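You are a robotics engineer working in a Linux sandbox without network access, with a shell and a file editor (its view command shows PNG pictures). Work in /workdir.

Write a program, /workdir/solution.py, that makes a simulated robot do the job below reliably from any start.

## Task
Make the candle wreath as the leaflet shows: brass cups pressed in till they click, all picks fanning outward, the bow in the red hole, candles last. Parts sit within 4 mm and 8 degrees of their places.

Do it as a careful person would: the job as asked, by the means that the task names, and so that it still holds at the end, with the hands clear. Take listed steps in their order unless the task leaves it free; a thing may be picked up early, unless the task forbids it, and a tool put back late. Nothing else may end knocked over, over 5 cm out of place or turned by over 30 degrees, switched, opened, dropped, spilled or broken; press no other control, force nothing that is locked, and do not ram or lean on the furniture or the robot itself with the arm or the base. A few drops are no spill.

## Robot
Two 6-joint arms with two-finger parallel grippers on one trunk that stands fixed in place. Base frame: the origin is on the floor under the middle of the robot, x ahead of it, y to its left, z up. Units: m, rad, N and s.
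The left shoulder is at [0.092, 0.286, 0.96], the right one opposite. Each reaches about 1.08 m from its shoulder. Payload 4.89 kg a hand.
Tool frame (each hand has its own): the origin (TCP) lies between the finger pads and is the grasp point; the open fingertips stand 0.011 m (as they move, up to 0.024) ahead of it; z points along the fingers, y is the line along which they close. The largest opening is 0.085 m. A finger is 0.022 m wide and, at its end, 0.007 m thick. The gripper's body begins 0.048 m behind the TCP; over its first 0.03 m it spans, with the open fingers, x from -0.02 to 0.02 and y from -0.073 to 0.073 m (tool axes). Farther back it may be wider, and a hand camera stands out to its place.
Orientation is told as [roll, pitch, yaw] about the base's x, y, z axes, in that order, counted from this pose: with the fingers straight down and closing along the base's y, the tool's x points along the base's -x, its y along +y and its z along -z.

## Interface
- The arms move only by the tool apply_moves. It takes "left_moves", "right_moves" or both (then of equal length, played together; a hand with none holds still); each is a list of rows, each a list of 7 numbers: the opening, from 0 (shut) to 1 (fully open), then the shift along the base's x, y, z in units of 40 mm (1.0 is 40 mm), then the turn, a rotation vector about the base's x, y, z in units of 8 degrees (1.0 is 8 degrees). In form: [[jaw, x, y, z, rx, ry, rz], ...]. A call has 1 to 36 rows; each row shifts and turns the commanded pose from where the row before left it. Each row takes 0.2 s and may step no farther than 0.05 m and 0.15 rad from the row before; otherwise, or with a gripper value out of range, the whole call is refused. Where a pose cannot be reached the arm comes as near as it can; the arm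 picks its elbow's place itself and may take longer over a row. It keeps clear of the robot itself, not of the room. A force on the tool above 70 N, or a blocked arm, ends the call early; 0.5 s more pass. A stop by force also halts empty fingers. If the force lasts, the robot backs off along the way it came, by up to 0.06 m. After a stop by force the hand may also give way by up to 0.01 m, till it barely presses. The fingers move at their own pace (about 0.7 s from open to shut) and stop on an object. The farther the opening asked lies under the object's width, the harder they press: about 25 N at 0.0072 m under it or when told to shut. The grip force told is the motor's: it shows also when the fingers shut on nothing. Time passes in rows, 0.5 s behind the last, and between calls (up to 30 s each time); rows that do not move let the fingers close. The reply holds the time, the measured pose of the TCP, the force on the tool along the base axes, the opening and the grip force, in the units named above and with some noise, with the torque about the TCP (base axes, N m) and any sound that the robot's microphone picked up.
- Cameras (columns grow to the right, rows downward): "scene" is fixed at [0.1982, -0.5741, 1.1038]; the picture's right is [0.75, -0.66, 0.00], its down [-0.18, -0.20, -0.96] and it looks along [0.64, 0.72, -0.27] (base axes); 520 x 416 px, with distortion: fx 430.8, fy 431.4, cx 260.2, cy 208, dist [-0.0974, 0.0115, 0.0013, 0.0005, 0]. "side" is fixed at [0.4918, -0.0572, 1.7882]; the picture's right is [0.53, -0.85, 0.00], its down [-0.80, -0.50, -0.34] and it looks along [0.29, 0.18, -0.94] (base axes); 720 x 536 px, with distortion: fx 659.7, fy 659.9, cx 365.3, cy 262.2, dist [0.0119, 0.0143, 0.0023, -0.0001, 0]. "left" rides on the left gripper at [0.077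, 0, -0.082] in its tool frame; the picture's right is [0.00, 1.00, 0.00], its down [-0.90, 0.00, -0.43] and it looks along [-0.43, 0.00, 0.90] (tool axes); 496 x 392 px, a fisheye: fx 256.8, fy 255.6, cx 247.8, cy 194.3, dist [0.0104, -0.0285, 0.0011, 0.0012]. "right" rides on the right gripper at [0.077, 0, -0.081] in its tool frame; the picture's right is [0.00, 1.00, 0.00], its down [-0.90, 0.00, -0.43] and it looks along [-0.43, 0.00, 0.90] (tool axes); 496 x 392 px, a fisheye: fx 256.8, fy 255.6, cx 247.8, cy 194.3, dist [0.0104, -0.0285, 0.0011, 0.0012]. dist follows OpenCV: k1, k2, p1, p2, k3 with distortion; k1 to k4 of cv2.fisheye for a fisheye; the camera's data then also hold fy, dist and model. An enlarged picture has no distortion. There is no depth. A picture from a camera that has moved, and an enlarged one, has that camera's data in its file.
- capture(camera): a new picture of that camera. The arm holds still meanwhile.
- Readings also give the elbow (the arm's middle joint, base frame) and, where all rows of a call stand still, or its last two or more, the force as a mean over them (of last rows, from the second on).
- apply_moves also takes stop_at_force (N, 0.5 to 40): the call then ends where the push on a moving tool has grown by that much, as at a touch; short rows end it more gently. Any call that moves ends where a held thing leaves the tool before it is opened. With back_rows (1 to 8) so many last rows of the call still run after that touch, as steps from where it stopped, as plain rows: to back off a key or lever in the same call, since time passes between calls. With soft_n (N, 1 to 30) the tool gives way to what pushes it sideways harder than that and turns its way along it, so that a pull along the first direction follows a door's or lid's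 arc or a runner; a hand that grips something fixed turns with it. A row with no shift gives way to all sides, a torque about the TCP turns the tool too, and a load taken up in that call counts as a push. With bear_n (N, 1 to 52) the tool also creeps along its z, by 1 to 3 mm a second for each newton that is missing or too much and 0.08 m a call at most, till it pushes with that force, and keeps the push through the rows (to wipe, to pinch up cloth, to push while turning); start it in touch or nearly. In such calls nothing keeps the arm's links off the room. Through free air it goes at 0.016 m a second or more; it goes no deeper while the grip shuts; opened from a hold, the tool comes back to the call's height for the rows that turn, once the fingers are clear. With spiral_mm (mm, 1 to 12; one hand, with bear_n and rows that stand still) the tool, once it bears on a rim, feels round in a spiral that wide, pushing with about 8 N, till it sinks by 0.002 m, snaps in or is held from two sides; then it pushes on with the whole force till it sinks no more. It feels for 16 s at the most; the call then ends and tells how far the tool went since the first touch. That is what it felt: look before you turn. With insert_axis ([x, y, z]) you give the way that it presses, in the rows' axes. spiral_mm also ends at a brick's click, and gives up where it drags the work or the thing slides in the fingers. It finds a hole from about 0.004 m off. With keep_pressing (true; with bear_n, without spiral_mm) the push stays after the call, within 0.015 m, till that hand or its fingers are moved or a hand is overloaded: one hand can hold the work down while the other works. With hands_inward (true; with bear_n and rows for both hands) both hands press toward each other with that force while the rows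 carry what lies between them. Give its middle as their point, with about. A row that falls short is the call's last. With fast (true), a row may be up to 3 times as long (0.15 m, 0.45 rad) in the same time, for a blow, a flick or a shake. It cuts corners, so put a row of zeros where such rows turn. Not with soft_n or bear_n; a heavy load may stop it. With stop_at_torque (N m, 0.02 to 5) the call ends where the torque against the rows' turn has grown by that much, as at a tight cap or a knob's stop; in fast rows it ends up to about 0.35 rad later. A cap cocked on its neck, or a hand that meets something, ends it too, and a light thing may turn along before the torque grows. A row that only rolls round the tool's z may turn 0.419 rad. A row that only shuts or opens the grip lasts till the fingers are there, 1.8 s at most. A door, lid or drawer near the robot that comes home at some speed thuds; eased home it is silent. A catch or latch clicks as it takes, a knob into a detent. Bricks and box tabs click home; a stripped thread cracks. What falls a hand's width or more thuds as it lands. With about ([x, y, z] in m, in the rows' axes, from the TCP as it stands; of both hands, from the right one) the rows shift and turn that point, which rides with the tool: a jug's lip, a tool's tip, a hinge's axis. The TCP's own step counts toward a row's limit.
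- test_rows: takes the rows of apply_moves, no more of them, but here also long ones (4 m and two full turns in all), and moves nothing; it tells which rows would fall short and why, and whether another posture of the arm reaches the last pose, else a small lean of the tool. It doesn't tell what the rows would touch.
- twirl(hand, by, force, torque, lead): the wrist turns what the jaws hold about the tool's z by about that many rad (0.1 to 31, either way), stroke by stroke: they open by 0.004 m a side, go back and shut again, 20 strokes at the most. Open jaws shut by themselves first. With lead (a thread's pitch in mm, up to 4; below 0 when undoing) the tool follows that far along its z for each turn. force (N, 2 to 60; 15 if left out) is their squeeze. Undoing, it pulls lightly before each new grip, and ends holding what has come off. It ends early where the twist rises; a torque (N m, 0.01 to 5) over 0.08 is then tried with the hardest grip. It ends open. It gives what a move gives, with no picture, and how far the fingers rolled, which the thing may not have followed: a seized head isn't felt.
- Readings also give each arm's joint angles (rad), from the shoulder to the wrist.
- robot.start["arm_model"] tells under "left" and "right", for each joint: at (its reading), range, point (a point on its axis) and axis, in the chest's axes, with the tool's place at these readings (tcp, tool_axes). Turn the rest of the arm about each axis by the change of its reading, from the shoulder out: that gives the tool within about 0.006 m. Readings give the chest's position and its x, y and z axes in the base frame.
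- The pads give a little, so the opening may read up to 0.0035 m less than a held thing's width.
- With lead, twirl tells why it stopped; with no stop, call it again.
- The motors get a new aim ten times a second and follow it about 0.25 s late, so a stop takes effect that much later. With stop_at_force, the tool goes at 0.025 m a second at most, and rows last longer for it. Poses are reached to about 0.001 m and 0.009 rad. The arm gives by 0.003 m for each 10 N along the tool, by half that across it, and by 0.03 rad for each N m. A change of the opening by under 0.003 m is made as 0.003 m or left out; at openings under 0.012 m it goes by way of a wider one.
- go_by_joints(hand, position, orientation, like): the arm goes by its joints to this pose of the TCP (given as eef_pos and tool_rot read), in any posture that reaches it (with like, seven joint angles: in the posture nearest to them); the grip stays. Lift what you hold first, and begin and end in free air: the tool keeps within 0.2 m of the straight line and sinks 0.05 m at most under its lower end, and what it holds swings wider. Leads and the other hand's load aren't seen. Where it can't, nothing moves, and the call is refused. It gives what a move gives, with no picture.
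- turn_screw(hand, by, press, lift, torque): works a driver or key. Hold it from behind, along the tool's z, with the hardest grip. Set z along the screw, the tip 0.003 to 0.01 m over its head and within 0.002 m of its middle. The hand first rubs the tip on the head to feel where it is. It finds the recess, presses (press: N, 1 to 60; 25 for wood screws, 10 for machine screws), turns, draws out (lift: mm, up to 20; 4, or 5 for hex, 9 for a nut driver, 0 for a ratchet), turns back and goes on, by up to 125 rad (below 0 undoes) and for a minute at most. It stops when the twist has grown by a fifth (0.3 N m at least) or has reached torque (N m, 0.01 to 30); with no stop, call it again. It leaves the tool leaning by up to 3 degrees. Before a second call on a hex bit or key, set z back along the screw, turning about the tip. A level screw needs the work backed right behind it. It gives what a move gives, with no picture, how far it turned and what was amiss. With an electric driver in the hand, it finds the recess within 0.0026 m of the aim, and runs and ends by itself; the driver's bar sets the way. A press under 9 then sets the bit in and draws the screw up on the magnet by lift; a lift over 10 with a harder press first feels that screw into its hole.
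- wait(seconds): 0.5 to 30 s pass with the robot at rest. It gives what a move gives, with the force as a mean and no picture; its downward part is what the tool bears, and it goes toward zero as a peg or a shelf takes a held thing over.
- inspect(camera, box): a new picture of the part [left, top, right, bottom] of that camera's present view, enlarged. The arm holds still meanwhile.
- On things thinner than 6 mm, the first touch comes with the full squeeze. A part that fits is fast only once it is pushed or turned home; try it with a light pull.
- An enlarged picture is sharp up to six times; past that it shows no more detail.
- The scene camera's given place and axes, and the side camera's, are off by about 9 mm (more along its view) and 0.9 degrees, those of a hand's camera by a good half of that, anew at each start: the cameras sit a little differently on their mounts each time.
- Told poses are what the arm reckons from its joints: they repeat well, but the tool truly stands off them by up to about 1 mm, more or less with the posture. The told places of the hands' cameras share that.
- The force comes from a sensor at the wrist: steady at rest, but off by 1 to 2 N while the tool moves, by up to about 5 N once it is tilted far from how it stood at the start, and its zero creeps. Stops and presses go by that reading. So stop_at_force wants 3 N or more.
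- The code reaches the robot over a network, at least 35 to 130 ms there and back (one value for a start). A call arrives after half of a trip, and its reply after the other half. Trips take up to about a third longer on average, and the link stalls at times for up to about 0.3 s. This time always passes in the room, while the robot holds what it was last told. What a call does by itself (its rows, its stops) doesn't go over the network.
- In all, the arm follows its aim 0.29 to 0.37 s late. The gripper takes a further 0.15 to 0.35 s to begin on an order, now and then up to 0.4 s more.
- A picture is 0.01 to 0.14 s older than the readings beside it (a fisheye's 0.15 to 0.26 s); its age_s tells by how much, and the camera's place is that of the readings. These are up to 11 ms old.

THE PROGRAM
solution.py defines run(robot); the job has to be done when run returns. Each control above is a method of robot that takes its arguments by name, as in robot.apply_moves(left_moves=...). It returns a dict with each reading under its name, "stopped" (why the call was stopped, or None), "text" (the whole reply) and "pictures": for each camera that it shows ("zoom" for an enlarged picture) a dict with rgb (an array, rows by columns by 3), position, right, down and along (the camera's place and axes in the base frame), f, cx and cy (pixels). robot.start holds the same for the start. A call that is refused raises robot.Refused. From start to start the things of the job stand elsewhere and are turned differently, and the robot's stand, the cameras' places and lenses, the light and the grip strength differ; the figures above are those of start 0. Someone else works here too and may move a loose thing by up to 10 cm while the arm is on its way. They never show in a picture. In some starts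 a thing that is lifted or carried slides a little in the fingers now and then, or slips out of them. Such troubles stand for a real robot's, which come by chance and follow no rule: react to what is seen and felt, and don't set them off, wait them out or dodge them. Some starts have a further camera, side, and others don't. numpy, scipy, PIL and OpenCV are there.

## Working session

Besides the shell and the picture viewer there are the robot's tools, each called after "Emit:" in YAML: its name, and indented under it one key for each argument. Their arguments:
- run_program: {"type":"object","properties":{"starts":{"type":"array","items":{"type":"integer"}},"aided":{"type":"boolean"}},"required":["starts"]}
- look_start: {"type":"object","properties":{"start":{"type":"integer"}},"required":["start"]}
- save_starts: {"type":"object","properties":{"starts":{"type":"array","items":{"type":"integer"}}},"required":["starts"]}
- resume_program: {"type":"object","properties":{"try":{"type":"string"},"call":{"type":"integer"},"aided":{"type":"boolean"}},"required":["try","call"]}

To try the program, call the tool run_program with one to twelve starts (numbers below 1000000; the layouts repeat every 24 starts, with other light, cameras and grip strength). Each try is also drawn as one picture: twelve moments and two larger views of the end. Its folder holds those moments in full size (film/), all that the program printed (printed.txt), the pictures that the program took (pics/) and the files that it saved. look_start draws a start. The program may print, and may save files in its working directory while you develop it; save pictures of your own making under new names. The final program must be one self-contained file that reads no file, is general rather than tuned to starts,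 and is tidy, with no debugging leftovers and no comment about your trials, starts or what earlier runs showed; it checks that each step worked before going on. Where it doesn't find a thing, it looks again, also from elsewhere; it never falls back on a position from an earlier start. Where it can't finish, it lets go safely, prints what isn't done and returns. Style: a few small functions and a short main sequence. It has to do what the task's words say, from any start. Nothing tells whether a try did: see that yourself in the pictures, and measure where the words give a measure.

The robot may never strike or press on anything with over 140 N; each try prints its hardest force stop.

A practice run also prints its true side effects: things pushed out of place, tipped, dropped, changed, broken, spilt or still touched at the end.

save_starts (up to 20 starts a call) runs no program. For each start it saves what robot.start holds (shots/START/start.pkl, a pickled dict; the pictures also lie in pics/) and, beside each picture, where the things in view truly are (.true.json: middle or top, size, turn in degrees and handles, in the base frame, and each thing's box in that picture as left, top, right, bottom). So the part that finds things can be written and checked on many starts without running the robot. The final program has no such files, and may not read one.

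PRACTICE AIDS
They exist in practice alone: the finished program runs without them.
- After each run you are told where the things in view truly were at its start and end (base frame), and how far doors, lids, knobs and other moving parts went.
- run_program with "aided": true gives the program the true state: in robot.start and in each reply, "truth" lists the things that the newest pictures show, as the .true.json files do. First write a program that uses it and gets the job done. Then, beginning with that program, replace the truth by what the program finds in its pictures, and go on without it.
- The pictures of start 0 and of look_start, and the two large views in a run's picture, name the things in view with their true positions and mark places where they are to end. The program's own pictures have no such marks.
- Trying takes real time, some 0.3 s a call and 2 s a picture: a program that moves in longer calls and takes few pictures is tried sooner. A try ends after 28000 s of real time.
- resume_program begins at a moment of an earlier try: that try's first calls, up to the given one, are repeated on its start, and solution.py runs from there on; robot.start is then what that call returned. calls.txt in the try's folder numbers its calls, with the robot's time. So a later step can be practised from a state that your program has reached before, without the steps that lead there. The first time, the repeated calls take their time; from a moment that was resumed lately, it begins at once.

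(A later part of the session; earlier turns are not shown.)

Emit:
run_program:
  starts: [216,217,218,220,221,222]

```text
start 216: the program ran to its end; ended at 681 s after 364 calls; force stops 0; side effects: none; picture: runs/038_start216/film.png
truly, at the start (base frame, m): dinner candle middle [0.925, -0.049, 0.79], turned -90.0 degrees; dinner candle middle [0.925, -0.1, 0.79], turned -90.0 degrees; dinner candle middle [0.925, -0.151, 0.79], turned -90.0 degrees; willow pick middle [0.835, 0.476, 0.769], turned 90.0 degrees; willow pick middle [0.833, -0.225, 0.769], turned -90.0 degrees; willow pick middle [0.671, 0.475, 0.769], turned 90.0 degrees; bud pick middle [0.67, -0.226, 0.769], turned -90.0 degrees; bud pick middle [0.67, -0.105, 0.769], turned -90.0 degrees; bud pick middle [0.752, 0.355, 0.769], turned 90.0 degrees; fern pick middle [0.752, -0.106, 0.769], turned -90.0 degrees; fern pick middle [0.752, -0.225, 0.769], turned -90.0 degrees; fern pick middle [0.67, 0.356, 0.769], turned 90.0 degrees; berry pick middle [0.833, -0.106, 0.769], turned -90.0 degrees; berry pick middle [0.753, 0.476, 0.769], turned 90.0 degrees; berry pick middle [0.835, 0.356, 0.769], turned 90.0 degrees; bow pick middle [0.925, -0.236, 0.777], turned -90.0 degrees
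truly, at the end (base frame, m): dinner candle middle [0.894, 0.126, 0.818], turned -70.0 degrees; dinner candle middle [0.763, 0.213, 0.818], turned -90.0 degrees; dinner candle middle [0.763, 0.037, 0.818], turned -90.0 degrees; willow pick middle [0.709, 0.217, 0.773], turned 135.0 degrees; willow pick middle [0.799, -0.004, 0.773], turned -91.0 degrees; willow pick middle [0.92, 0.173, 0.773], turned 20.0 degrees; bud pick middle [0.85, 0.006, 0.773], turned -67.0 degrees; bud pick middle [0.68, 0.173, 0.773], turned 161.0 degrees; bud pick middle [0.891, 0.216, 0.773], turned 45.0 degrees; fern pick middle [0.681, 0.074, 0.773], turned -155.0 degrees; fern pick middle [0.892, 0.034, 0.773], turned -45.0 degrees; fern pick middle [0.85, 0.243, 0.773], turned 66.0 degrees; berry pick middle [0.708, 0.034, 0.773], turned -135.0 degrees; berry pick middle [0.919, 0.075, 0.773], turned -22.0 degrees; berry pick middle [0.8, 0.254, 0.773], turned 91.0 degrees; bow pick middle [0.672, 0.125, 0.781], turned -180.0 degrees
The wreath is finished.

start 217: the program ran to its end; ended at 645 s after 345 calls; force stops 0; side effects: none; picture: runs/038_start217/film.png
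truly, at the start (base frame, m): dinner candle middle [0.925, -0.099, 0.79], turned -90.0 degrees; dinner candle middle [0.925, -0.15, 0.79], turned -90.0 degrees; dinner candle middle [0.925, -0.201, 0.79], turned -90.0 degrees; willow pick middle [0.835, 0.426, 0.769], turned 90.0 degrees; willow pick middle [0.833, -0.275, 0.769], turned -90.0 degrees; willow pick middle [0.671, 0.425, 0.769], turned 90.0 degrees; bud pick middle [0.67, -0.276, 0.769], turned -90.0 degrees; bud pick middle [0.67, -0.155, 0.769], turned -90.0 degrees; bud pick middle [0.752, 0.305, 0.769], turned 90.0 degrees; fern pick middle [0.752, -0.156, 0.769], turned -90.0 degrees; fern pick middle [0.752, -0.275, 0.769], turned -90.0 degrees; fern pick middle [0.67, 0.306, 0.769], turned 90.0 degrees; berry pick middle [0.833, -0.156, 0.769], turned -90.0 degrees; berry pick middle [0.753, 0.426, 0.769], turned 90.0 degrees; berry pick middle [0.835, 0.306, 0.769], turned 90.0 degrees; bow pick middle [0.925, -0.286, 0.777], turned -90.0 degrees
truly, at the end (base frame, m): dinner candle middle [0.764, 0.162, 0.818], turned -90.0 degrees; dinner candle middle [0.895, 0.074, 0.818], turned -112.0 degrees; dinner candle middle [0.763, -0.013, 0.818], turned -90.0 degrees; willow pick middle [0.919, 0.124, 0.773], turned 22.0 degrees; willow pick middle [0.799, -0.054, 0.773], turned -91.0 degrees; willow pick middle [0.709, 0.167, 0.773], turned 135.0 degrees; bud pick middle [0.85, -0.044, 0.773], turned -67.0 degrees; bud pick middle [0.681, 0.124, 0.773], turned 158.0 degrees; bud pick middle [0.891, 0.166, 0.773], turned 45.0 degrees; fern pick middle [0.891, -0.016, 0.773], turned -45.0 degrees; fern pick middle [0.681, 0.025, 0.773], turned -156.0 degrees; fern pick middle [0.85,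 0.194, 0.773], turned 66.0 degrees; berry pick middle [0.708, -0.016, 0.773], turned -135.0 degrees; berry pick middle [0.919, 0.024, 0.773], turned -23.0 degrees; berry pick middle [0.8, 0.204, 0.773], turned 91.0 degrees; bow pick middle [0.672, 0.073, 0.781], turned -177.0 degrees
The wreath is finished.

start 218: the program ran to its end; ended at 647 s after 343 calls; force stops 0; side effects: none; picture: runs/038_start218/film.png
truly, at the start (base frame, m): dinner candle middle [0.925, -0.199, 0.79], turned -90.0 degrees; dinner candle middle [0.925, -0.25, 0.79], turned -90.0 degrees; dinner candle middle [0.925, -0.301, 0.79], turned -90.0 degrees; willow pick middle [0.835, 0.326, 0.769], turned 90.0 degrees; willow pick middle [0.833, -0.375, 0.769], turned -90.0 degrees; willow pick middle [0.671, 0.325, 0.769], turned 90.0 degrees; bud pick middle [0.67, -0.376, 0.769], turned -90.0 degrees; bud pick middle [0.67, -0.255, 0.769], turned -90.0 degrees; bud pick middle [0.752, 0.205, 0.769], turned 90.0 degrees; fern pick middle [0.752, -0.256, 0.769], turned -90.0 degrees; fern pick middle [0.752, -0.375, 0.769], turned -90.0 degrees; fern pick middle [0.67, 0.206, 0.769], turned 90.0 degrees; berry pick middle [0.833, -0.256, 0.769], turned -90.0 degrees; berry pick middle [0.753, 0.326, 0.769], turned 90.0 degrees; berry pick middle [0.835, 0.206, 0.769], turned 90.0 degrees; bow pick middle [0.925, -0.386, 0.777], turned -90.0 degrees
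truly, at the end (base frame, m): dinner candle middle [0.895, -0.025, 0.818], turned -49.0 degrees; dinner candle middle [0.764, -0.113, 0.818], turned -70.0 degrees; dinner candle middle [0.763, 0.062, 0.818], turned -90.0 degrees; willow pick middle [0.709, 0.067, 0.773], turned 135.0 degrees; willow pick middle [0.8, -0.154, 0.773], turned -91.0 degrees; willow pick middle [0.92, 0.024, 0.773], turned 21.0 degrees; bud pick middle [0.892, 0.067, 0.773], turned 45.0 degrees; bud pick middle [0.85, -0.144, 0.773], turned -69.0 degrees; bud pick middle [0.681, 0.025, 0.773], turned 157.0 degrees; fern pick middle [0.892, -0.116, 0.773], turned -45.0 degrees; fern pick middle [0.682, -0.076, 0.773], turned -155.0 degrees; fern pick middle [0.849, 0.095, 0.773], turned 68.0 degrees; berry pick middle [0.709, -0.116, 0.773], turned -135.0 degrees; berry pick middle [0.918, -0.076, 0.773], turned -27.0 degrees; berry pick middle [0.801, 0.104, 0.773], turned 89.0 degrees; bow pick middle [0.672, -0.026, 0.781], turned -179.0 degrees
The wreath is finished.

start 220: the program ran to its end; ended at 681 s after 347 calls; force stops 0; side effects: none; picture: runs/038_start220/film.png
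truly, at the start (base frame, m): dinner candle middle [0.925, -0.049, 0.79], turned -90.0 degrees; dinner candle middle [0.925, -0.1, 0.79], turned -90.0 degrees; dinner candle middle [0.925, -0.151, 0.79], turned -90.0 degrees; willow pick middle [0.835, 0.476, 0.769], turned 90.0 degrees; willow pick middle [0.833, -0.225, 0.769], turned -90.0 degrees; willow pick middle [0.671, 0.475, 0.769], turned 90.0 degrees; bud pick middle [0.67, -0.226, 0.769], turned -90.0 degrees; bud pick middle [0.67, -0.105, 0.769], turned -90.0 degrees; bud pick middle [0.752, 0.355, 0.769], turned 90.0 degrees; fern pick middle [0.752, -0.106, 0.769], turned -90.0 degrees; fern pick middle [0.752, -0.225, 0.769], turned -90.0 degrees; fern pick middle [0.67, 0.356, 0.769], turned 90.0 degrees; berry pick middle [0.833, -0.106, 0.769], turned -90.0 degrees; berry pick middle [0.753, 0.476, 0.769], turned 90.0 degrees; berry pick middle [0.835, 0.356, 0.769], turned 90.0 degrees; bow pick middle [0.925, -0.236, 0.777], turned -90.0 degrees
truly, at the end (base frame, m): dinner candle middle [0.895, 0.125, 0.818], turned -90.0 degrees; dinner candle middle [0.763, 0.213, 0.818], turned -90.0 degrees; dinner candle middle [0.763, 0.037, 0.818], turned -90.0 degrees; willow pick middle [0.709, 0.217, 0.773], turned 135.0 degrees; willow pick middle [0.799, -0.004, 0.773], turned -91.0 degrees; willow pick middle [0.919, 0.174, 0.773], turned 23.0 degrees; bud pick middle [0.85, 0.006, 0.773], turned -68.0 degrees; bud pick middle [0.681, 0.175, 0.773], turned 158.0 degrees; bud pick middle [0.892, 0.216, 0.773], turned 45.0 degrees; fern pick middle [0.681, 0.076, 0.773], turned -158.0 degrees; fern pick middle [0.892, 0.034, 0.773], turned -45.0 degrees; fern pick middle [0.85, 0.244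, 0.773], turned 66.0 degrees; berry pick middle [0.708, 0.034, 0.773], turned -135.0 degrees; berry pick middle [0.919, 0.074, 0.773], turned -24.0 degrees; berry pick middle [0.8, 0.254, 0.773], turned 90.0 degrees; bow pick middle [0.672, 0.124, 0.781], turned -178.0 degrees
The wreath is finished.

start 221: the program ran to its end; ended at 691 s after 365 calls; force stops 0; side effects: none; picture: runs/038_start221/film.png
truly, at the start (base frame, m): dinner candle middle [0.925, -0.099, 0.79], turned -90.0 degrees; dinner candle middle [0.925, -0.15, 0.79], turned -90.0 degrees; dinner candle middle [0.925, -0.201, 0.79], turned -90.0 degrees; willow pick middle [0.835, 0.426, 0.769], turned 90.0 degrees; willow pick middle [0.833, -0.275, 0.769], turned -90.0 degrees; willow pick middle [0.671, 0.425, 0.769], turned 90.0 degrees; bud pick middle [0.67, -0.276, 0.769], turned -90.0 degrees; bud pick middle [0.67, -0.155, 0.769], turned -90.0 degrees; bud pick middle [0.752, 0.305, 0.769], turned 90.0 degrees; fern pick middle [0.752, -0.156, 0.769], turned -90.0 degrees; fern pick middle [0.752, -0.275, 0.769], turned -90.0 degrees; fern pick middle [0.67, 0.306, 0.769], turned 90.0 degrees; berry pick middle [0.833, -0.156, 0.769], turned -90.0 degrees; berry pick middle [0.753, 0.426, 0.769], turned 90.0 degrees; berry pick middle [0.835, 0.306, 0.769], turned 90.0 degrees; bow pick middle [0.925, -0.286, 0.777], turned -90.0 degrees
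truly, at the end (base frame, m): dinner candle middle [0.895, 0.075, 0.818], turned -52.0 degrees; dinner candle middle [0.763, 0.162, 0.818], turned -90.0 degrees; dinner candle middle [0.764, -0.013, 0.818], turned -90.0 degrees; willow pick middle [0.709, 0.166, 0.773], turned 135.0 degrees; willow pick middle [0.799, -0.054, 0.773], turned -91.0 degrees; willow pick middle [0.919, 0.125, 0.773], turned 24.0 degrees; bud pick middle [0.85, -0.043, 0.774], turned -66.0 degrees; bud pick middle [0.68, 0.123, 0.773], turned 160.0 degrees; bud pick middle [0.891, 0.166, 0.773], turned 45.0 degrees; fern pick middle [0.892, -0.016, 0.773], turned -45.0 degrees; fern pick middle [0.681, 0.025, 0.773], turned -156.0 degrees; fern pick middle [0.849, 0.194, 0.773], turned 68.0 degrees; berry pick middle [0.708, -0.016, 0.773], turned -135.0 degrees; berry pick middle [0.919, 0.025, 0.773], turned -23.0 degrees; berry pick middle [0.8, 0.204, 0.773], turned 91.0 degrees; bow pick middle [0.672, 0.075, 0.781], turned -179.0 degrees
The wreath is finished.

start 222: the program ran to its end; ended at 842 s after 437 calls; force stops 0; side effects: none; picture: runs/038_start222/film.png
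truly, at the start (base frame, m): dinner candle middle [0.925, -0.199, 0.79], turned -90.0 degrees; dinner candle middle [0.925, -0.25, 0.79], turned -90.0 degrees; dinner candle middle [0.925, -0.301, 0.79], turned -90.0 degrees; willow pick middle [0.835, 0.326, 0.769], turned 90.0 degrees; willow pick middle [0.833, -0.375, 0.769], turned -90.0 degrees; willow pick middle [0.671, 0.325, 0.769], turned 90.0 degrees; bud pick middle [0.67, -0.376, 0.769], turned -90.0 degrees; bud pick middle [0.67, -0.255, 0.769], turned -90.0 degrees; bud pick middle [0.752, 0.205, 0.769], turned 90.0 degrees; fern pick middle [0.752, -0.256, 0.769], turned -90.0 degrees; fern pick middle [0.752, -0.375, 0.769], turned -90.0 degrees; fern pick middle [0.67, 0.206, 0.769], turned 90.0 degrees; berry pick middle [0.833, -0.256, 0.769], turned -90.0 degrees; berry pick middle [0.753, 0.326, 0.769], turned 90.0 degrees; berry pick middle [0.835, 0.206, 0.769], turned 90.0 degrees; bow pick middle [0.925, -0.386, 0.777], turned -90.0 degrees
truly, at the end (base frame, m): dinner candle middle [0.895, -0.024, 0.818], turned -110.0 degrees; dinner candle middle [0.765, -0.113, 0.818], turned -110.0 degrees; dinner candle middle [0.763, 0.062, 0.818], turned -90.0 degrees; willow pick middle [0.709, 0.067, 0.773], turned 135.0 degrees; willow pick middle [0.801, -0.154, 0.773], turned -89.0 degrees; willow pick middle [0.92, 0.024, 0.773], turned 20.0 degrees; bud pick middle [0.892, 0.067, 0.773], turned 45.0 degrees; bud pick middle [0.849, -0.144, 0.773], turned -70.0 degrees; bud pick middle [0.681, 0.025, 0.773], turned 156.0 degrees; fern pick middle [0.893, -0.115, 0.773], turned -45.0 degrees; fern pick middle [0.682, -0.076, 0.773], turned -156.0 degrees; fern pick middle [0.85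, 0.094, 0.773], turned 66.0 degrees; berry pick middle [0.709, -0.116, 0.773], turned -135.0 degrees; berry pick middle [0.801, 0.104, 0.773], turned 88.0 degrees; berry pick middle [0.919, -0.075, 0.773], turned -25.0 degrees; bow pick middle [0.672, -0.026, 0.781], turned -179.0 degrees
The wreath is finished.
```

```bash
cd /workdir && cmp solution.py final.py && cmp solution.py old/solution_036.py && wc -l solution.py && python -m py_compile solution.py && ls runs/038_start222 && cat runs/038_start222/printed.txt | head -50 && ls runs/038_start222/pics | grep -v json | tr '\n' ' '
```

```text
1237 solution.py
calls.txt
film
film.png
pics
printed.txt
solution.py
The wreath is finished.
000_left.png 000_right.png 000_scene.png 000_side.png 003_left.png 006_zoom.png 008_zoom.png 011_zoom.png 013_zoom.png 017_right.png 020_zoom.png 022_zoom.png 025_zoom.png 027_zoom.png 031_left.png 034_left.png 036_left.png 038_left.png 042_right.png 044_right.png 047_right.png 049_right.png 054_zoom.png 062_zoom.png 070_zoom.png 073_zoom.png 080_zoom.png 088_zoom.png 090_zoom.png 097_zoom.png 104_zoom.png 108_zoom.png 115_zoom.png 121_zoom.png 124_zoom.png 131_zoom.png 137_zoom.png 139_zoom.png 146_zoom.png 151_zoom.png 155_zoom.png 162_zoom.png 167_zoom.png 169_zoom.png 176_zoom.png 182_zoom.png 185_zoom.png 192_zoom.png 197_zoom.png 201_zoom.png 207_zoom.png 213_zoom.png 216_zoom.png 223_zoom.png 228_zoom.png 231_zoom.png 238_zoom.png 243_zoom.png 247_zoom.png 253_zoom.png 257_zoom.png 262_zoom.png 266_zoom.png 270_zoom.png 274_zoom.png 278_zoom.png 282_zoom.png 290_left.png 292_zoom.png 294_zoom.png 296_zoom.png 298_zoom.png 302_right.png 304_right.png 306_right.png 308_right.png 310_right.png 312_right.png 316_zoom.png 318_zoom.png 320_zoom.png 322_zoom.png 324_zoom.png 326_zoom.png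 333_zoom.png 338_zoom.png 341_zoom.png 343_zoom.png 345_zoom.png 347_zoom.png 349_zoom.png 351_zoom.png 353_zoom.png 356_zoom.png 358_zoom.png 360_zoom.png 362_zoom.png 368_zoom.png 373_zoom.png 377_zoom.png 383_zoom.png 388_zoom.png 390_zoom.png 392_zoom.png 399_zoom.png 404_zoom.png 406_zoom.png 408_zoom.png 415_zoom.png 420_zoom.png 422_zoom.png 428_zoom.png 433_zoom.png 436_zoom.png 442_zoom.png 447_zoom.png 450_zoom.png 452_zoom.png 454_zoom.png 456_zoom.png 458_zoom.png 460_zoom.png 463_zoom.png 465_zoom.png 467_zoom.png 469_zoom.png 471_zoom.png 473_zoom.png 475_zoom.png 477_zoom.png 479_zoom.png 481_zoom.png 483_zoom.png 
```

```bash
cd /workdir && cut -c1-170 runs/038_start222/calls.txt | sed -n 1,440p | awk 'NR%1==0' | head -12; grep -c . runs/038_start222/calls.txt; grep -n -E "open\(|np\.load|pickle|truth|imwrite|\.save\(" solution.py
```

```text
1 2.0 s apply_moves
2 3.8 s apply_moves
3 3.9 s capture
4 6.2 s apply_moves
5 6.3 s inspect
6 9.5 s apply_moves
7 9.7 s inspect
8 12.8 s apply_moves
9 13.0 s inspect
10 16.2 s apply_moves
11 16.3 s inspect
12 21.7 s apply_moves
437
```

```bash
cd /workdir && cat > /tmp/m222.py <<'E'
from PIL import Image, ImageDraw
import glob,os
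def sheet(names,out,cols,w,h):
    rows=(len(names)+cols-1)//cols
    S=Image.new('RGB',(cols*w,rows*h))
    for i,n in enumerate(names):
        im=Image.open(n).convert('RGB'); im.thumbnail((w,h))
        ImageDraw.Draw(im).text((4,4),os.path.basename(n),fill=(255,255,0))
        S.paste(im,((i%cols)*w,(i//cols)*h))
    S.save(out)
P=sorted(glob.glob('runs/038_start222/pics/*.png'))
sel=[p for p in P if 238<=int(os.path.basename(p)[:3])<=312]
sheet(sel,'/tmp/s222a.png',5,380,300)
sel=[p for p in P if 316<=int(os.path.basename(p)[:3])<=392]
sheet(sel,'/tmp/s222b.png',5,380,300)
E
python /tmp/m222.py; sed -n 215,345p runs/038_start222/calls.txt | cut -c1-140 | paste - - - -
```

```text
215 460.8 s apply_moves	216 465.4 s apply_moves	217 465.6 s inspect	218 467.1 s apply_moves
219 468.9 s apply_moves	220 470.3 s apply_moves	221 470.4 s inspect	222 472.0 s apply_moves
223 473.8 s apply_moves	224 475.1 s apply_moves	225 475.3 s inspect	226 476.9 s apply_moves
227 478.6 s apply_moves	228 480.0 s apply_moves	229 480.2 s inspect	230 481.7 s apply_moves
231 483.7 s apply_moves	232 485.1 s apply_moves	233 485.2 s inspect	234 486.7 s apply_moves
235 488.5 s apply_moves	236 489.9 s apply_moves	237 490.0 s inspect	238 491.6 s apply_moves
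239 493.3 s apply_moves	240 494.7 s apply_moves	241 494.9 s inspect	242 496.4 s apply_moves
243 498.2 s apply_moves	244 499.6 s apply_moves	245 499.7 s inspect	246 501.8 s apply_moves
247 504.1 s apply_moves	248 507.6 s apply_moves	249 509.0 s apply_moves	250 511.4 s apply_moves
251 514.0 s apply_moves	252 514.1 s capture	253 516.4 s apply_moves	254 516.5 s inspect
255 519.7 s apply_moves	256 519.9 s inspect	257 523.1 s apply_moves	258 523.2 s inspect
259 526.5 s apply_moves	260 526.6 s inspect	261 531.9 s apply_moves	262 536.1 s apply_moves
263 536.3 s capture	264 539.3 s apply_moves	265 539.4 s capture	266 542.4 s apply_moves
267 542.6 s capture	268 544.8 s apply_moves	269 544.9 s capture	270 547.9 s apply_moves
271 548.1 s capture	272 551.1 s apply_moves	273 551.2 s capture	274 566.6 s apply_moves
275 568.0 s apply_moves	276 568.2 s inspect	277 571.2 s apply_moves	278 571.3 s inspect
279 574.4 s apply_moves	280 574.5 s inspect	281 576.5 s apply_moves	282 576.6 s inspect
283 579.7 s apply_moves	284 579.8 s inspect	285 582.8 s apply_moves	286 582.9 s inspect
287 591.4 s apply_moves	288 597.5 s apply_moves	289 598.9 s apply_moves	290 601.1 s apply_moves
291 603.5 s apply_moves	292 603.6 s inspect	293 605.2 s apply_moves	294 607.7 s apply_moves
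295 609.1 s apply_moves	296 611.5 s apply_moves	297 611.6 s inspect	298 615.7 s apply_moves
299 619.7 s apply_moves	300 619.8 s inspect	301 621.4 s apply_moves	302 621.5 s inspect
303 622.8 s apply_moves	304 622.9 s inspect	305 624.2 s apply_moves	306 624.3 s inspect
307 625.5 s apply_moves	308 625.7 s inspect	309 627.1 s apply_moves	310 627.2 s inspect
311 628.4 s apply_moves	312 628.5 s inspect	313 629.8 s apply_moves	314 629.9 s inspect
315 631.6 s apply_moves	316 631.7 s inspect	317 632.9 s apply_moves	318 633.0 s inspect
319 636.6 s apply_moves	320 636.7 s inspect	321 638.0 s apply_moves	322 643.5 s apply_moves
323 645.1 s apply_moves	324 646.9 s apply_moves	325 649.3 s apply_moves	326 649.5 s inspect
327 651.0 s apply_moves	328 653.6 s apply_moves	329 655.0 s apply_moves	330 657.4 s apply_moves
331 657.5 s inspect	332 661.6 s apply_moves	333 664.8 s apply_moves	334 664.9 s inspect
335 666.2 s apply_moves	336 671.8 s apply_moves	337 673.2 s apply_moves	338 675.2 s apply_moves
339 677.8 s apply_moves	340 678.0 s inspect	341 679.5 s apply_moves	342 682.0 s apply_moves
343 683.4 s apply_moves	344 685.6 s apply_moves	345 685.8 s inspect	
```

View /tmp/s222a.png

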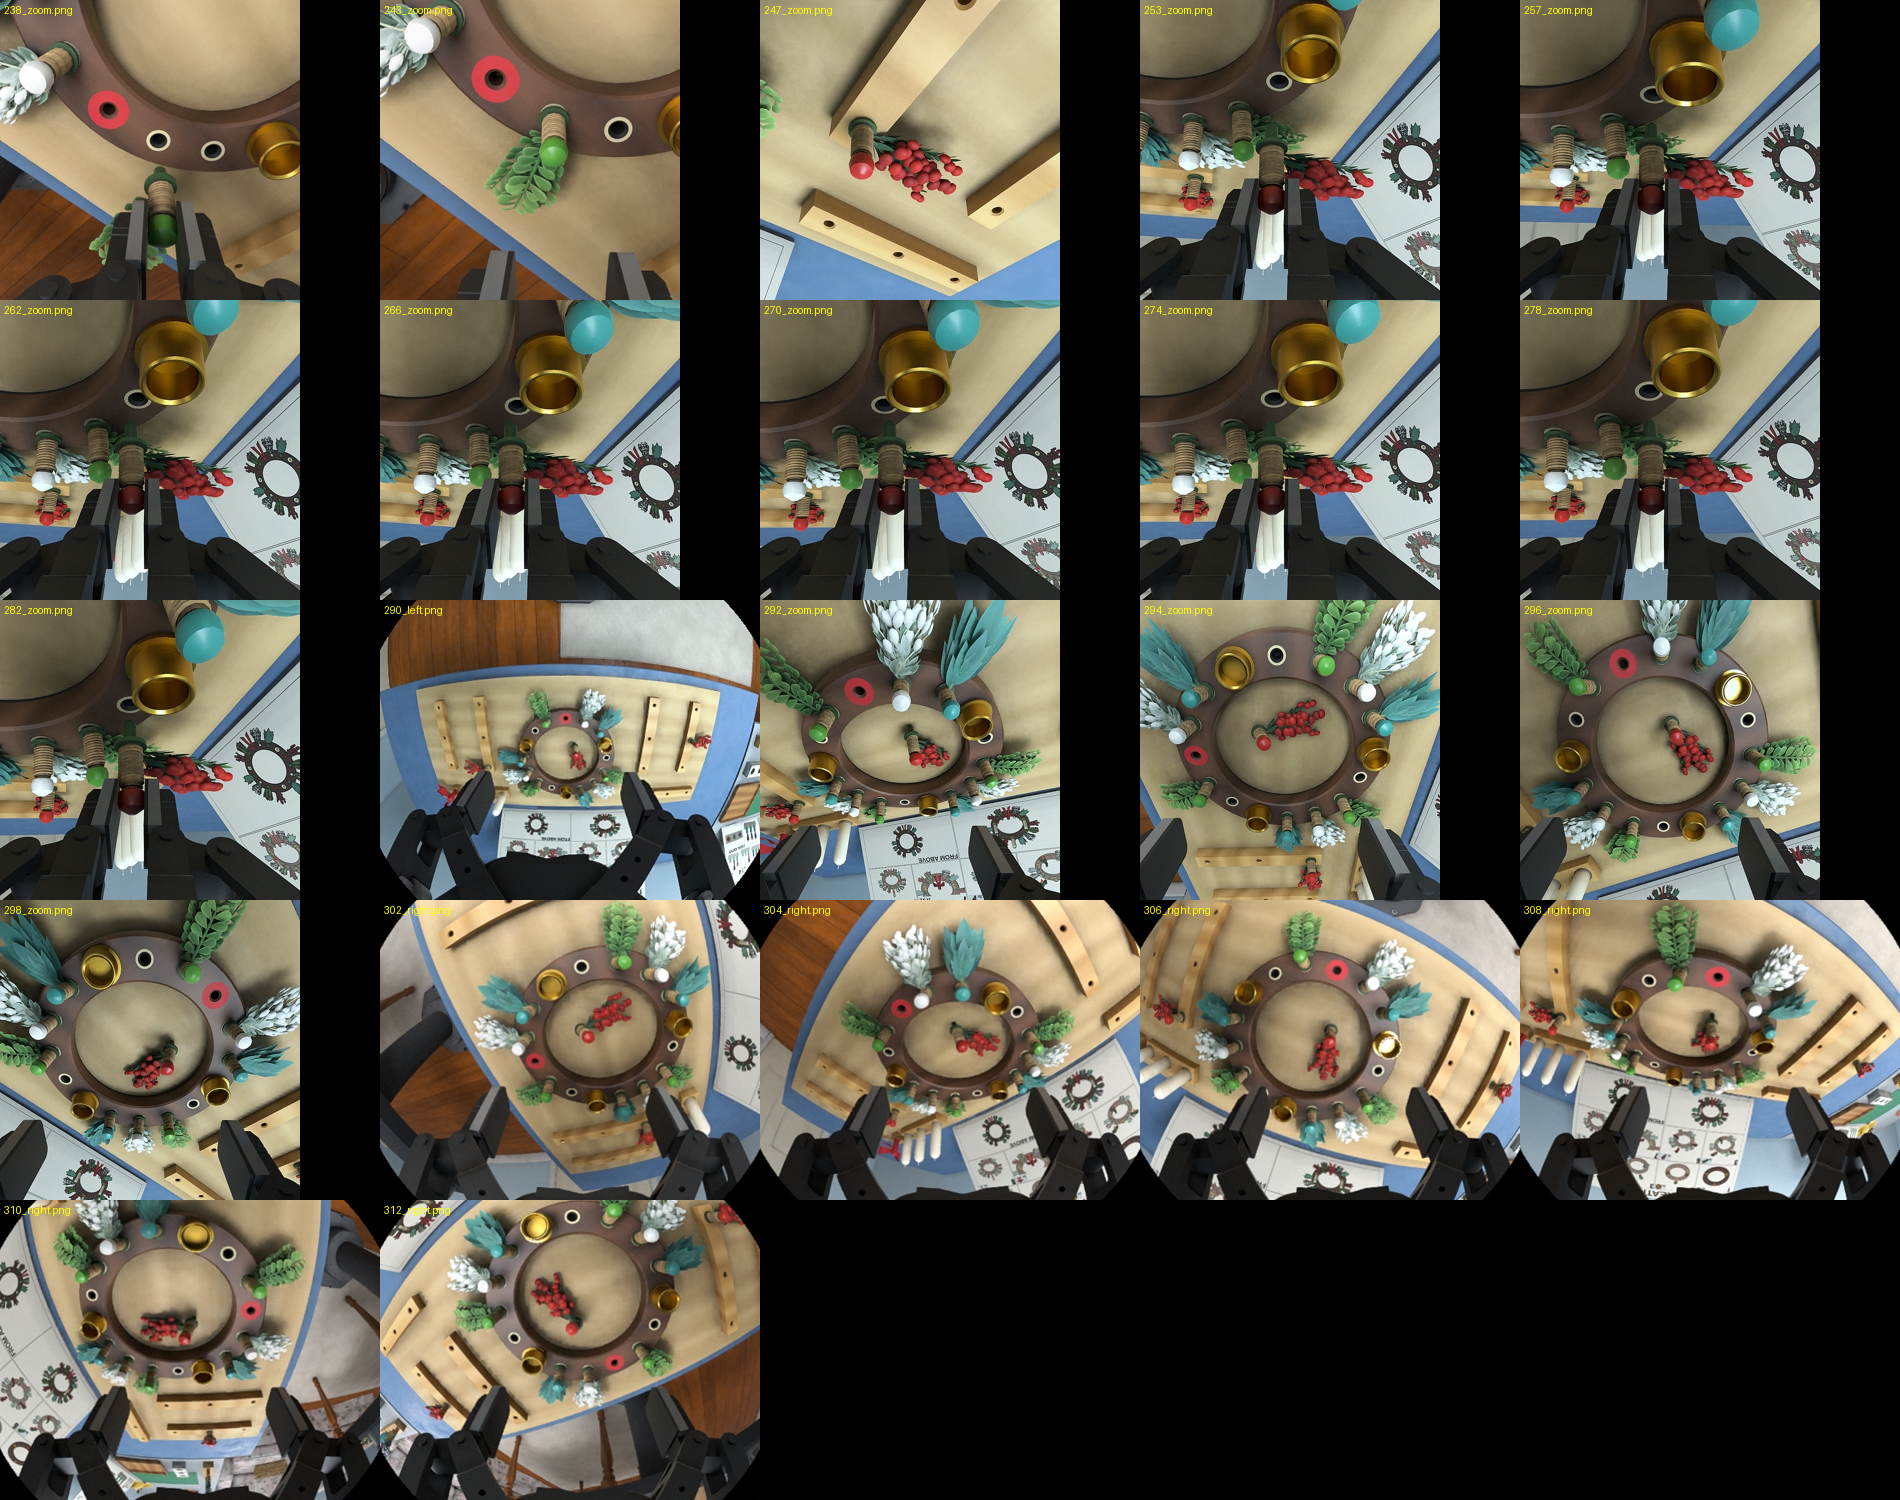

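View /tmp/s222b.png

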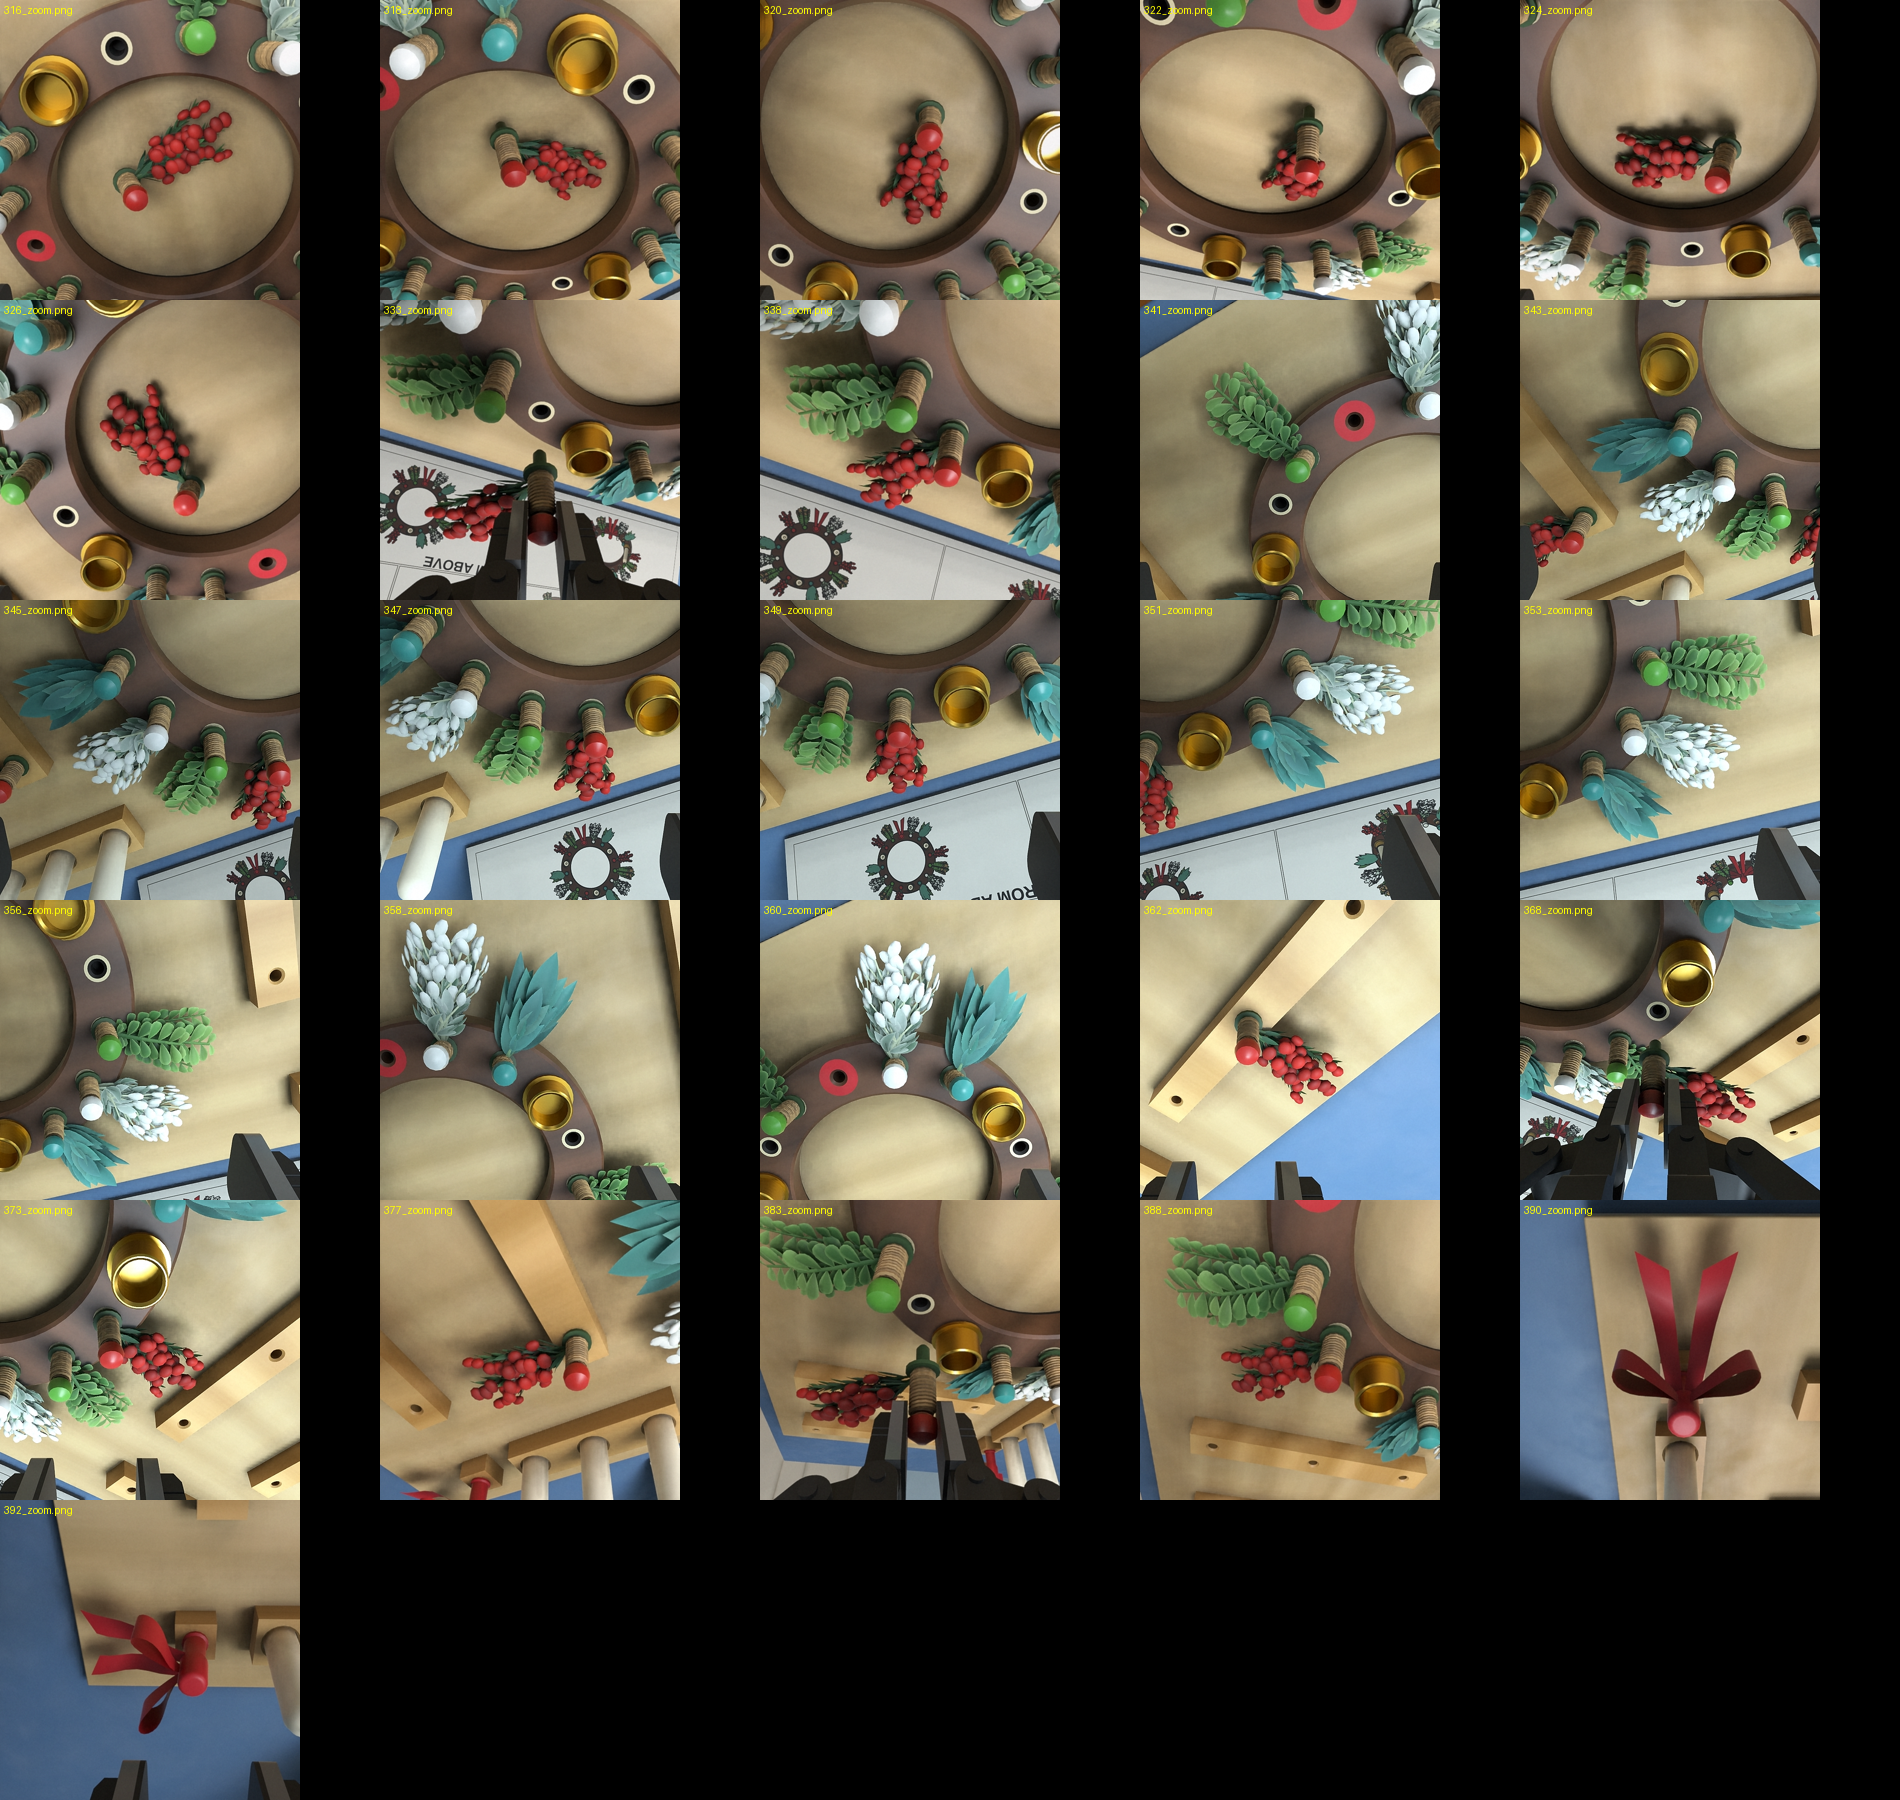

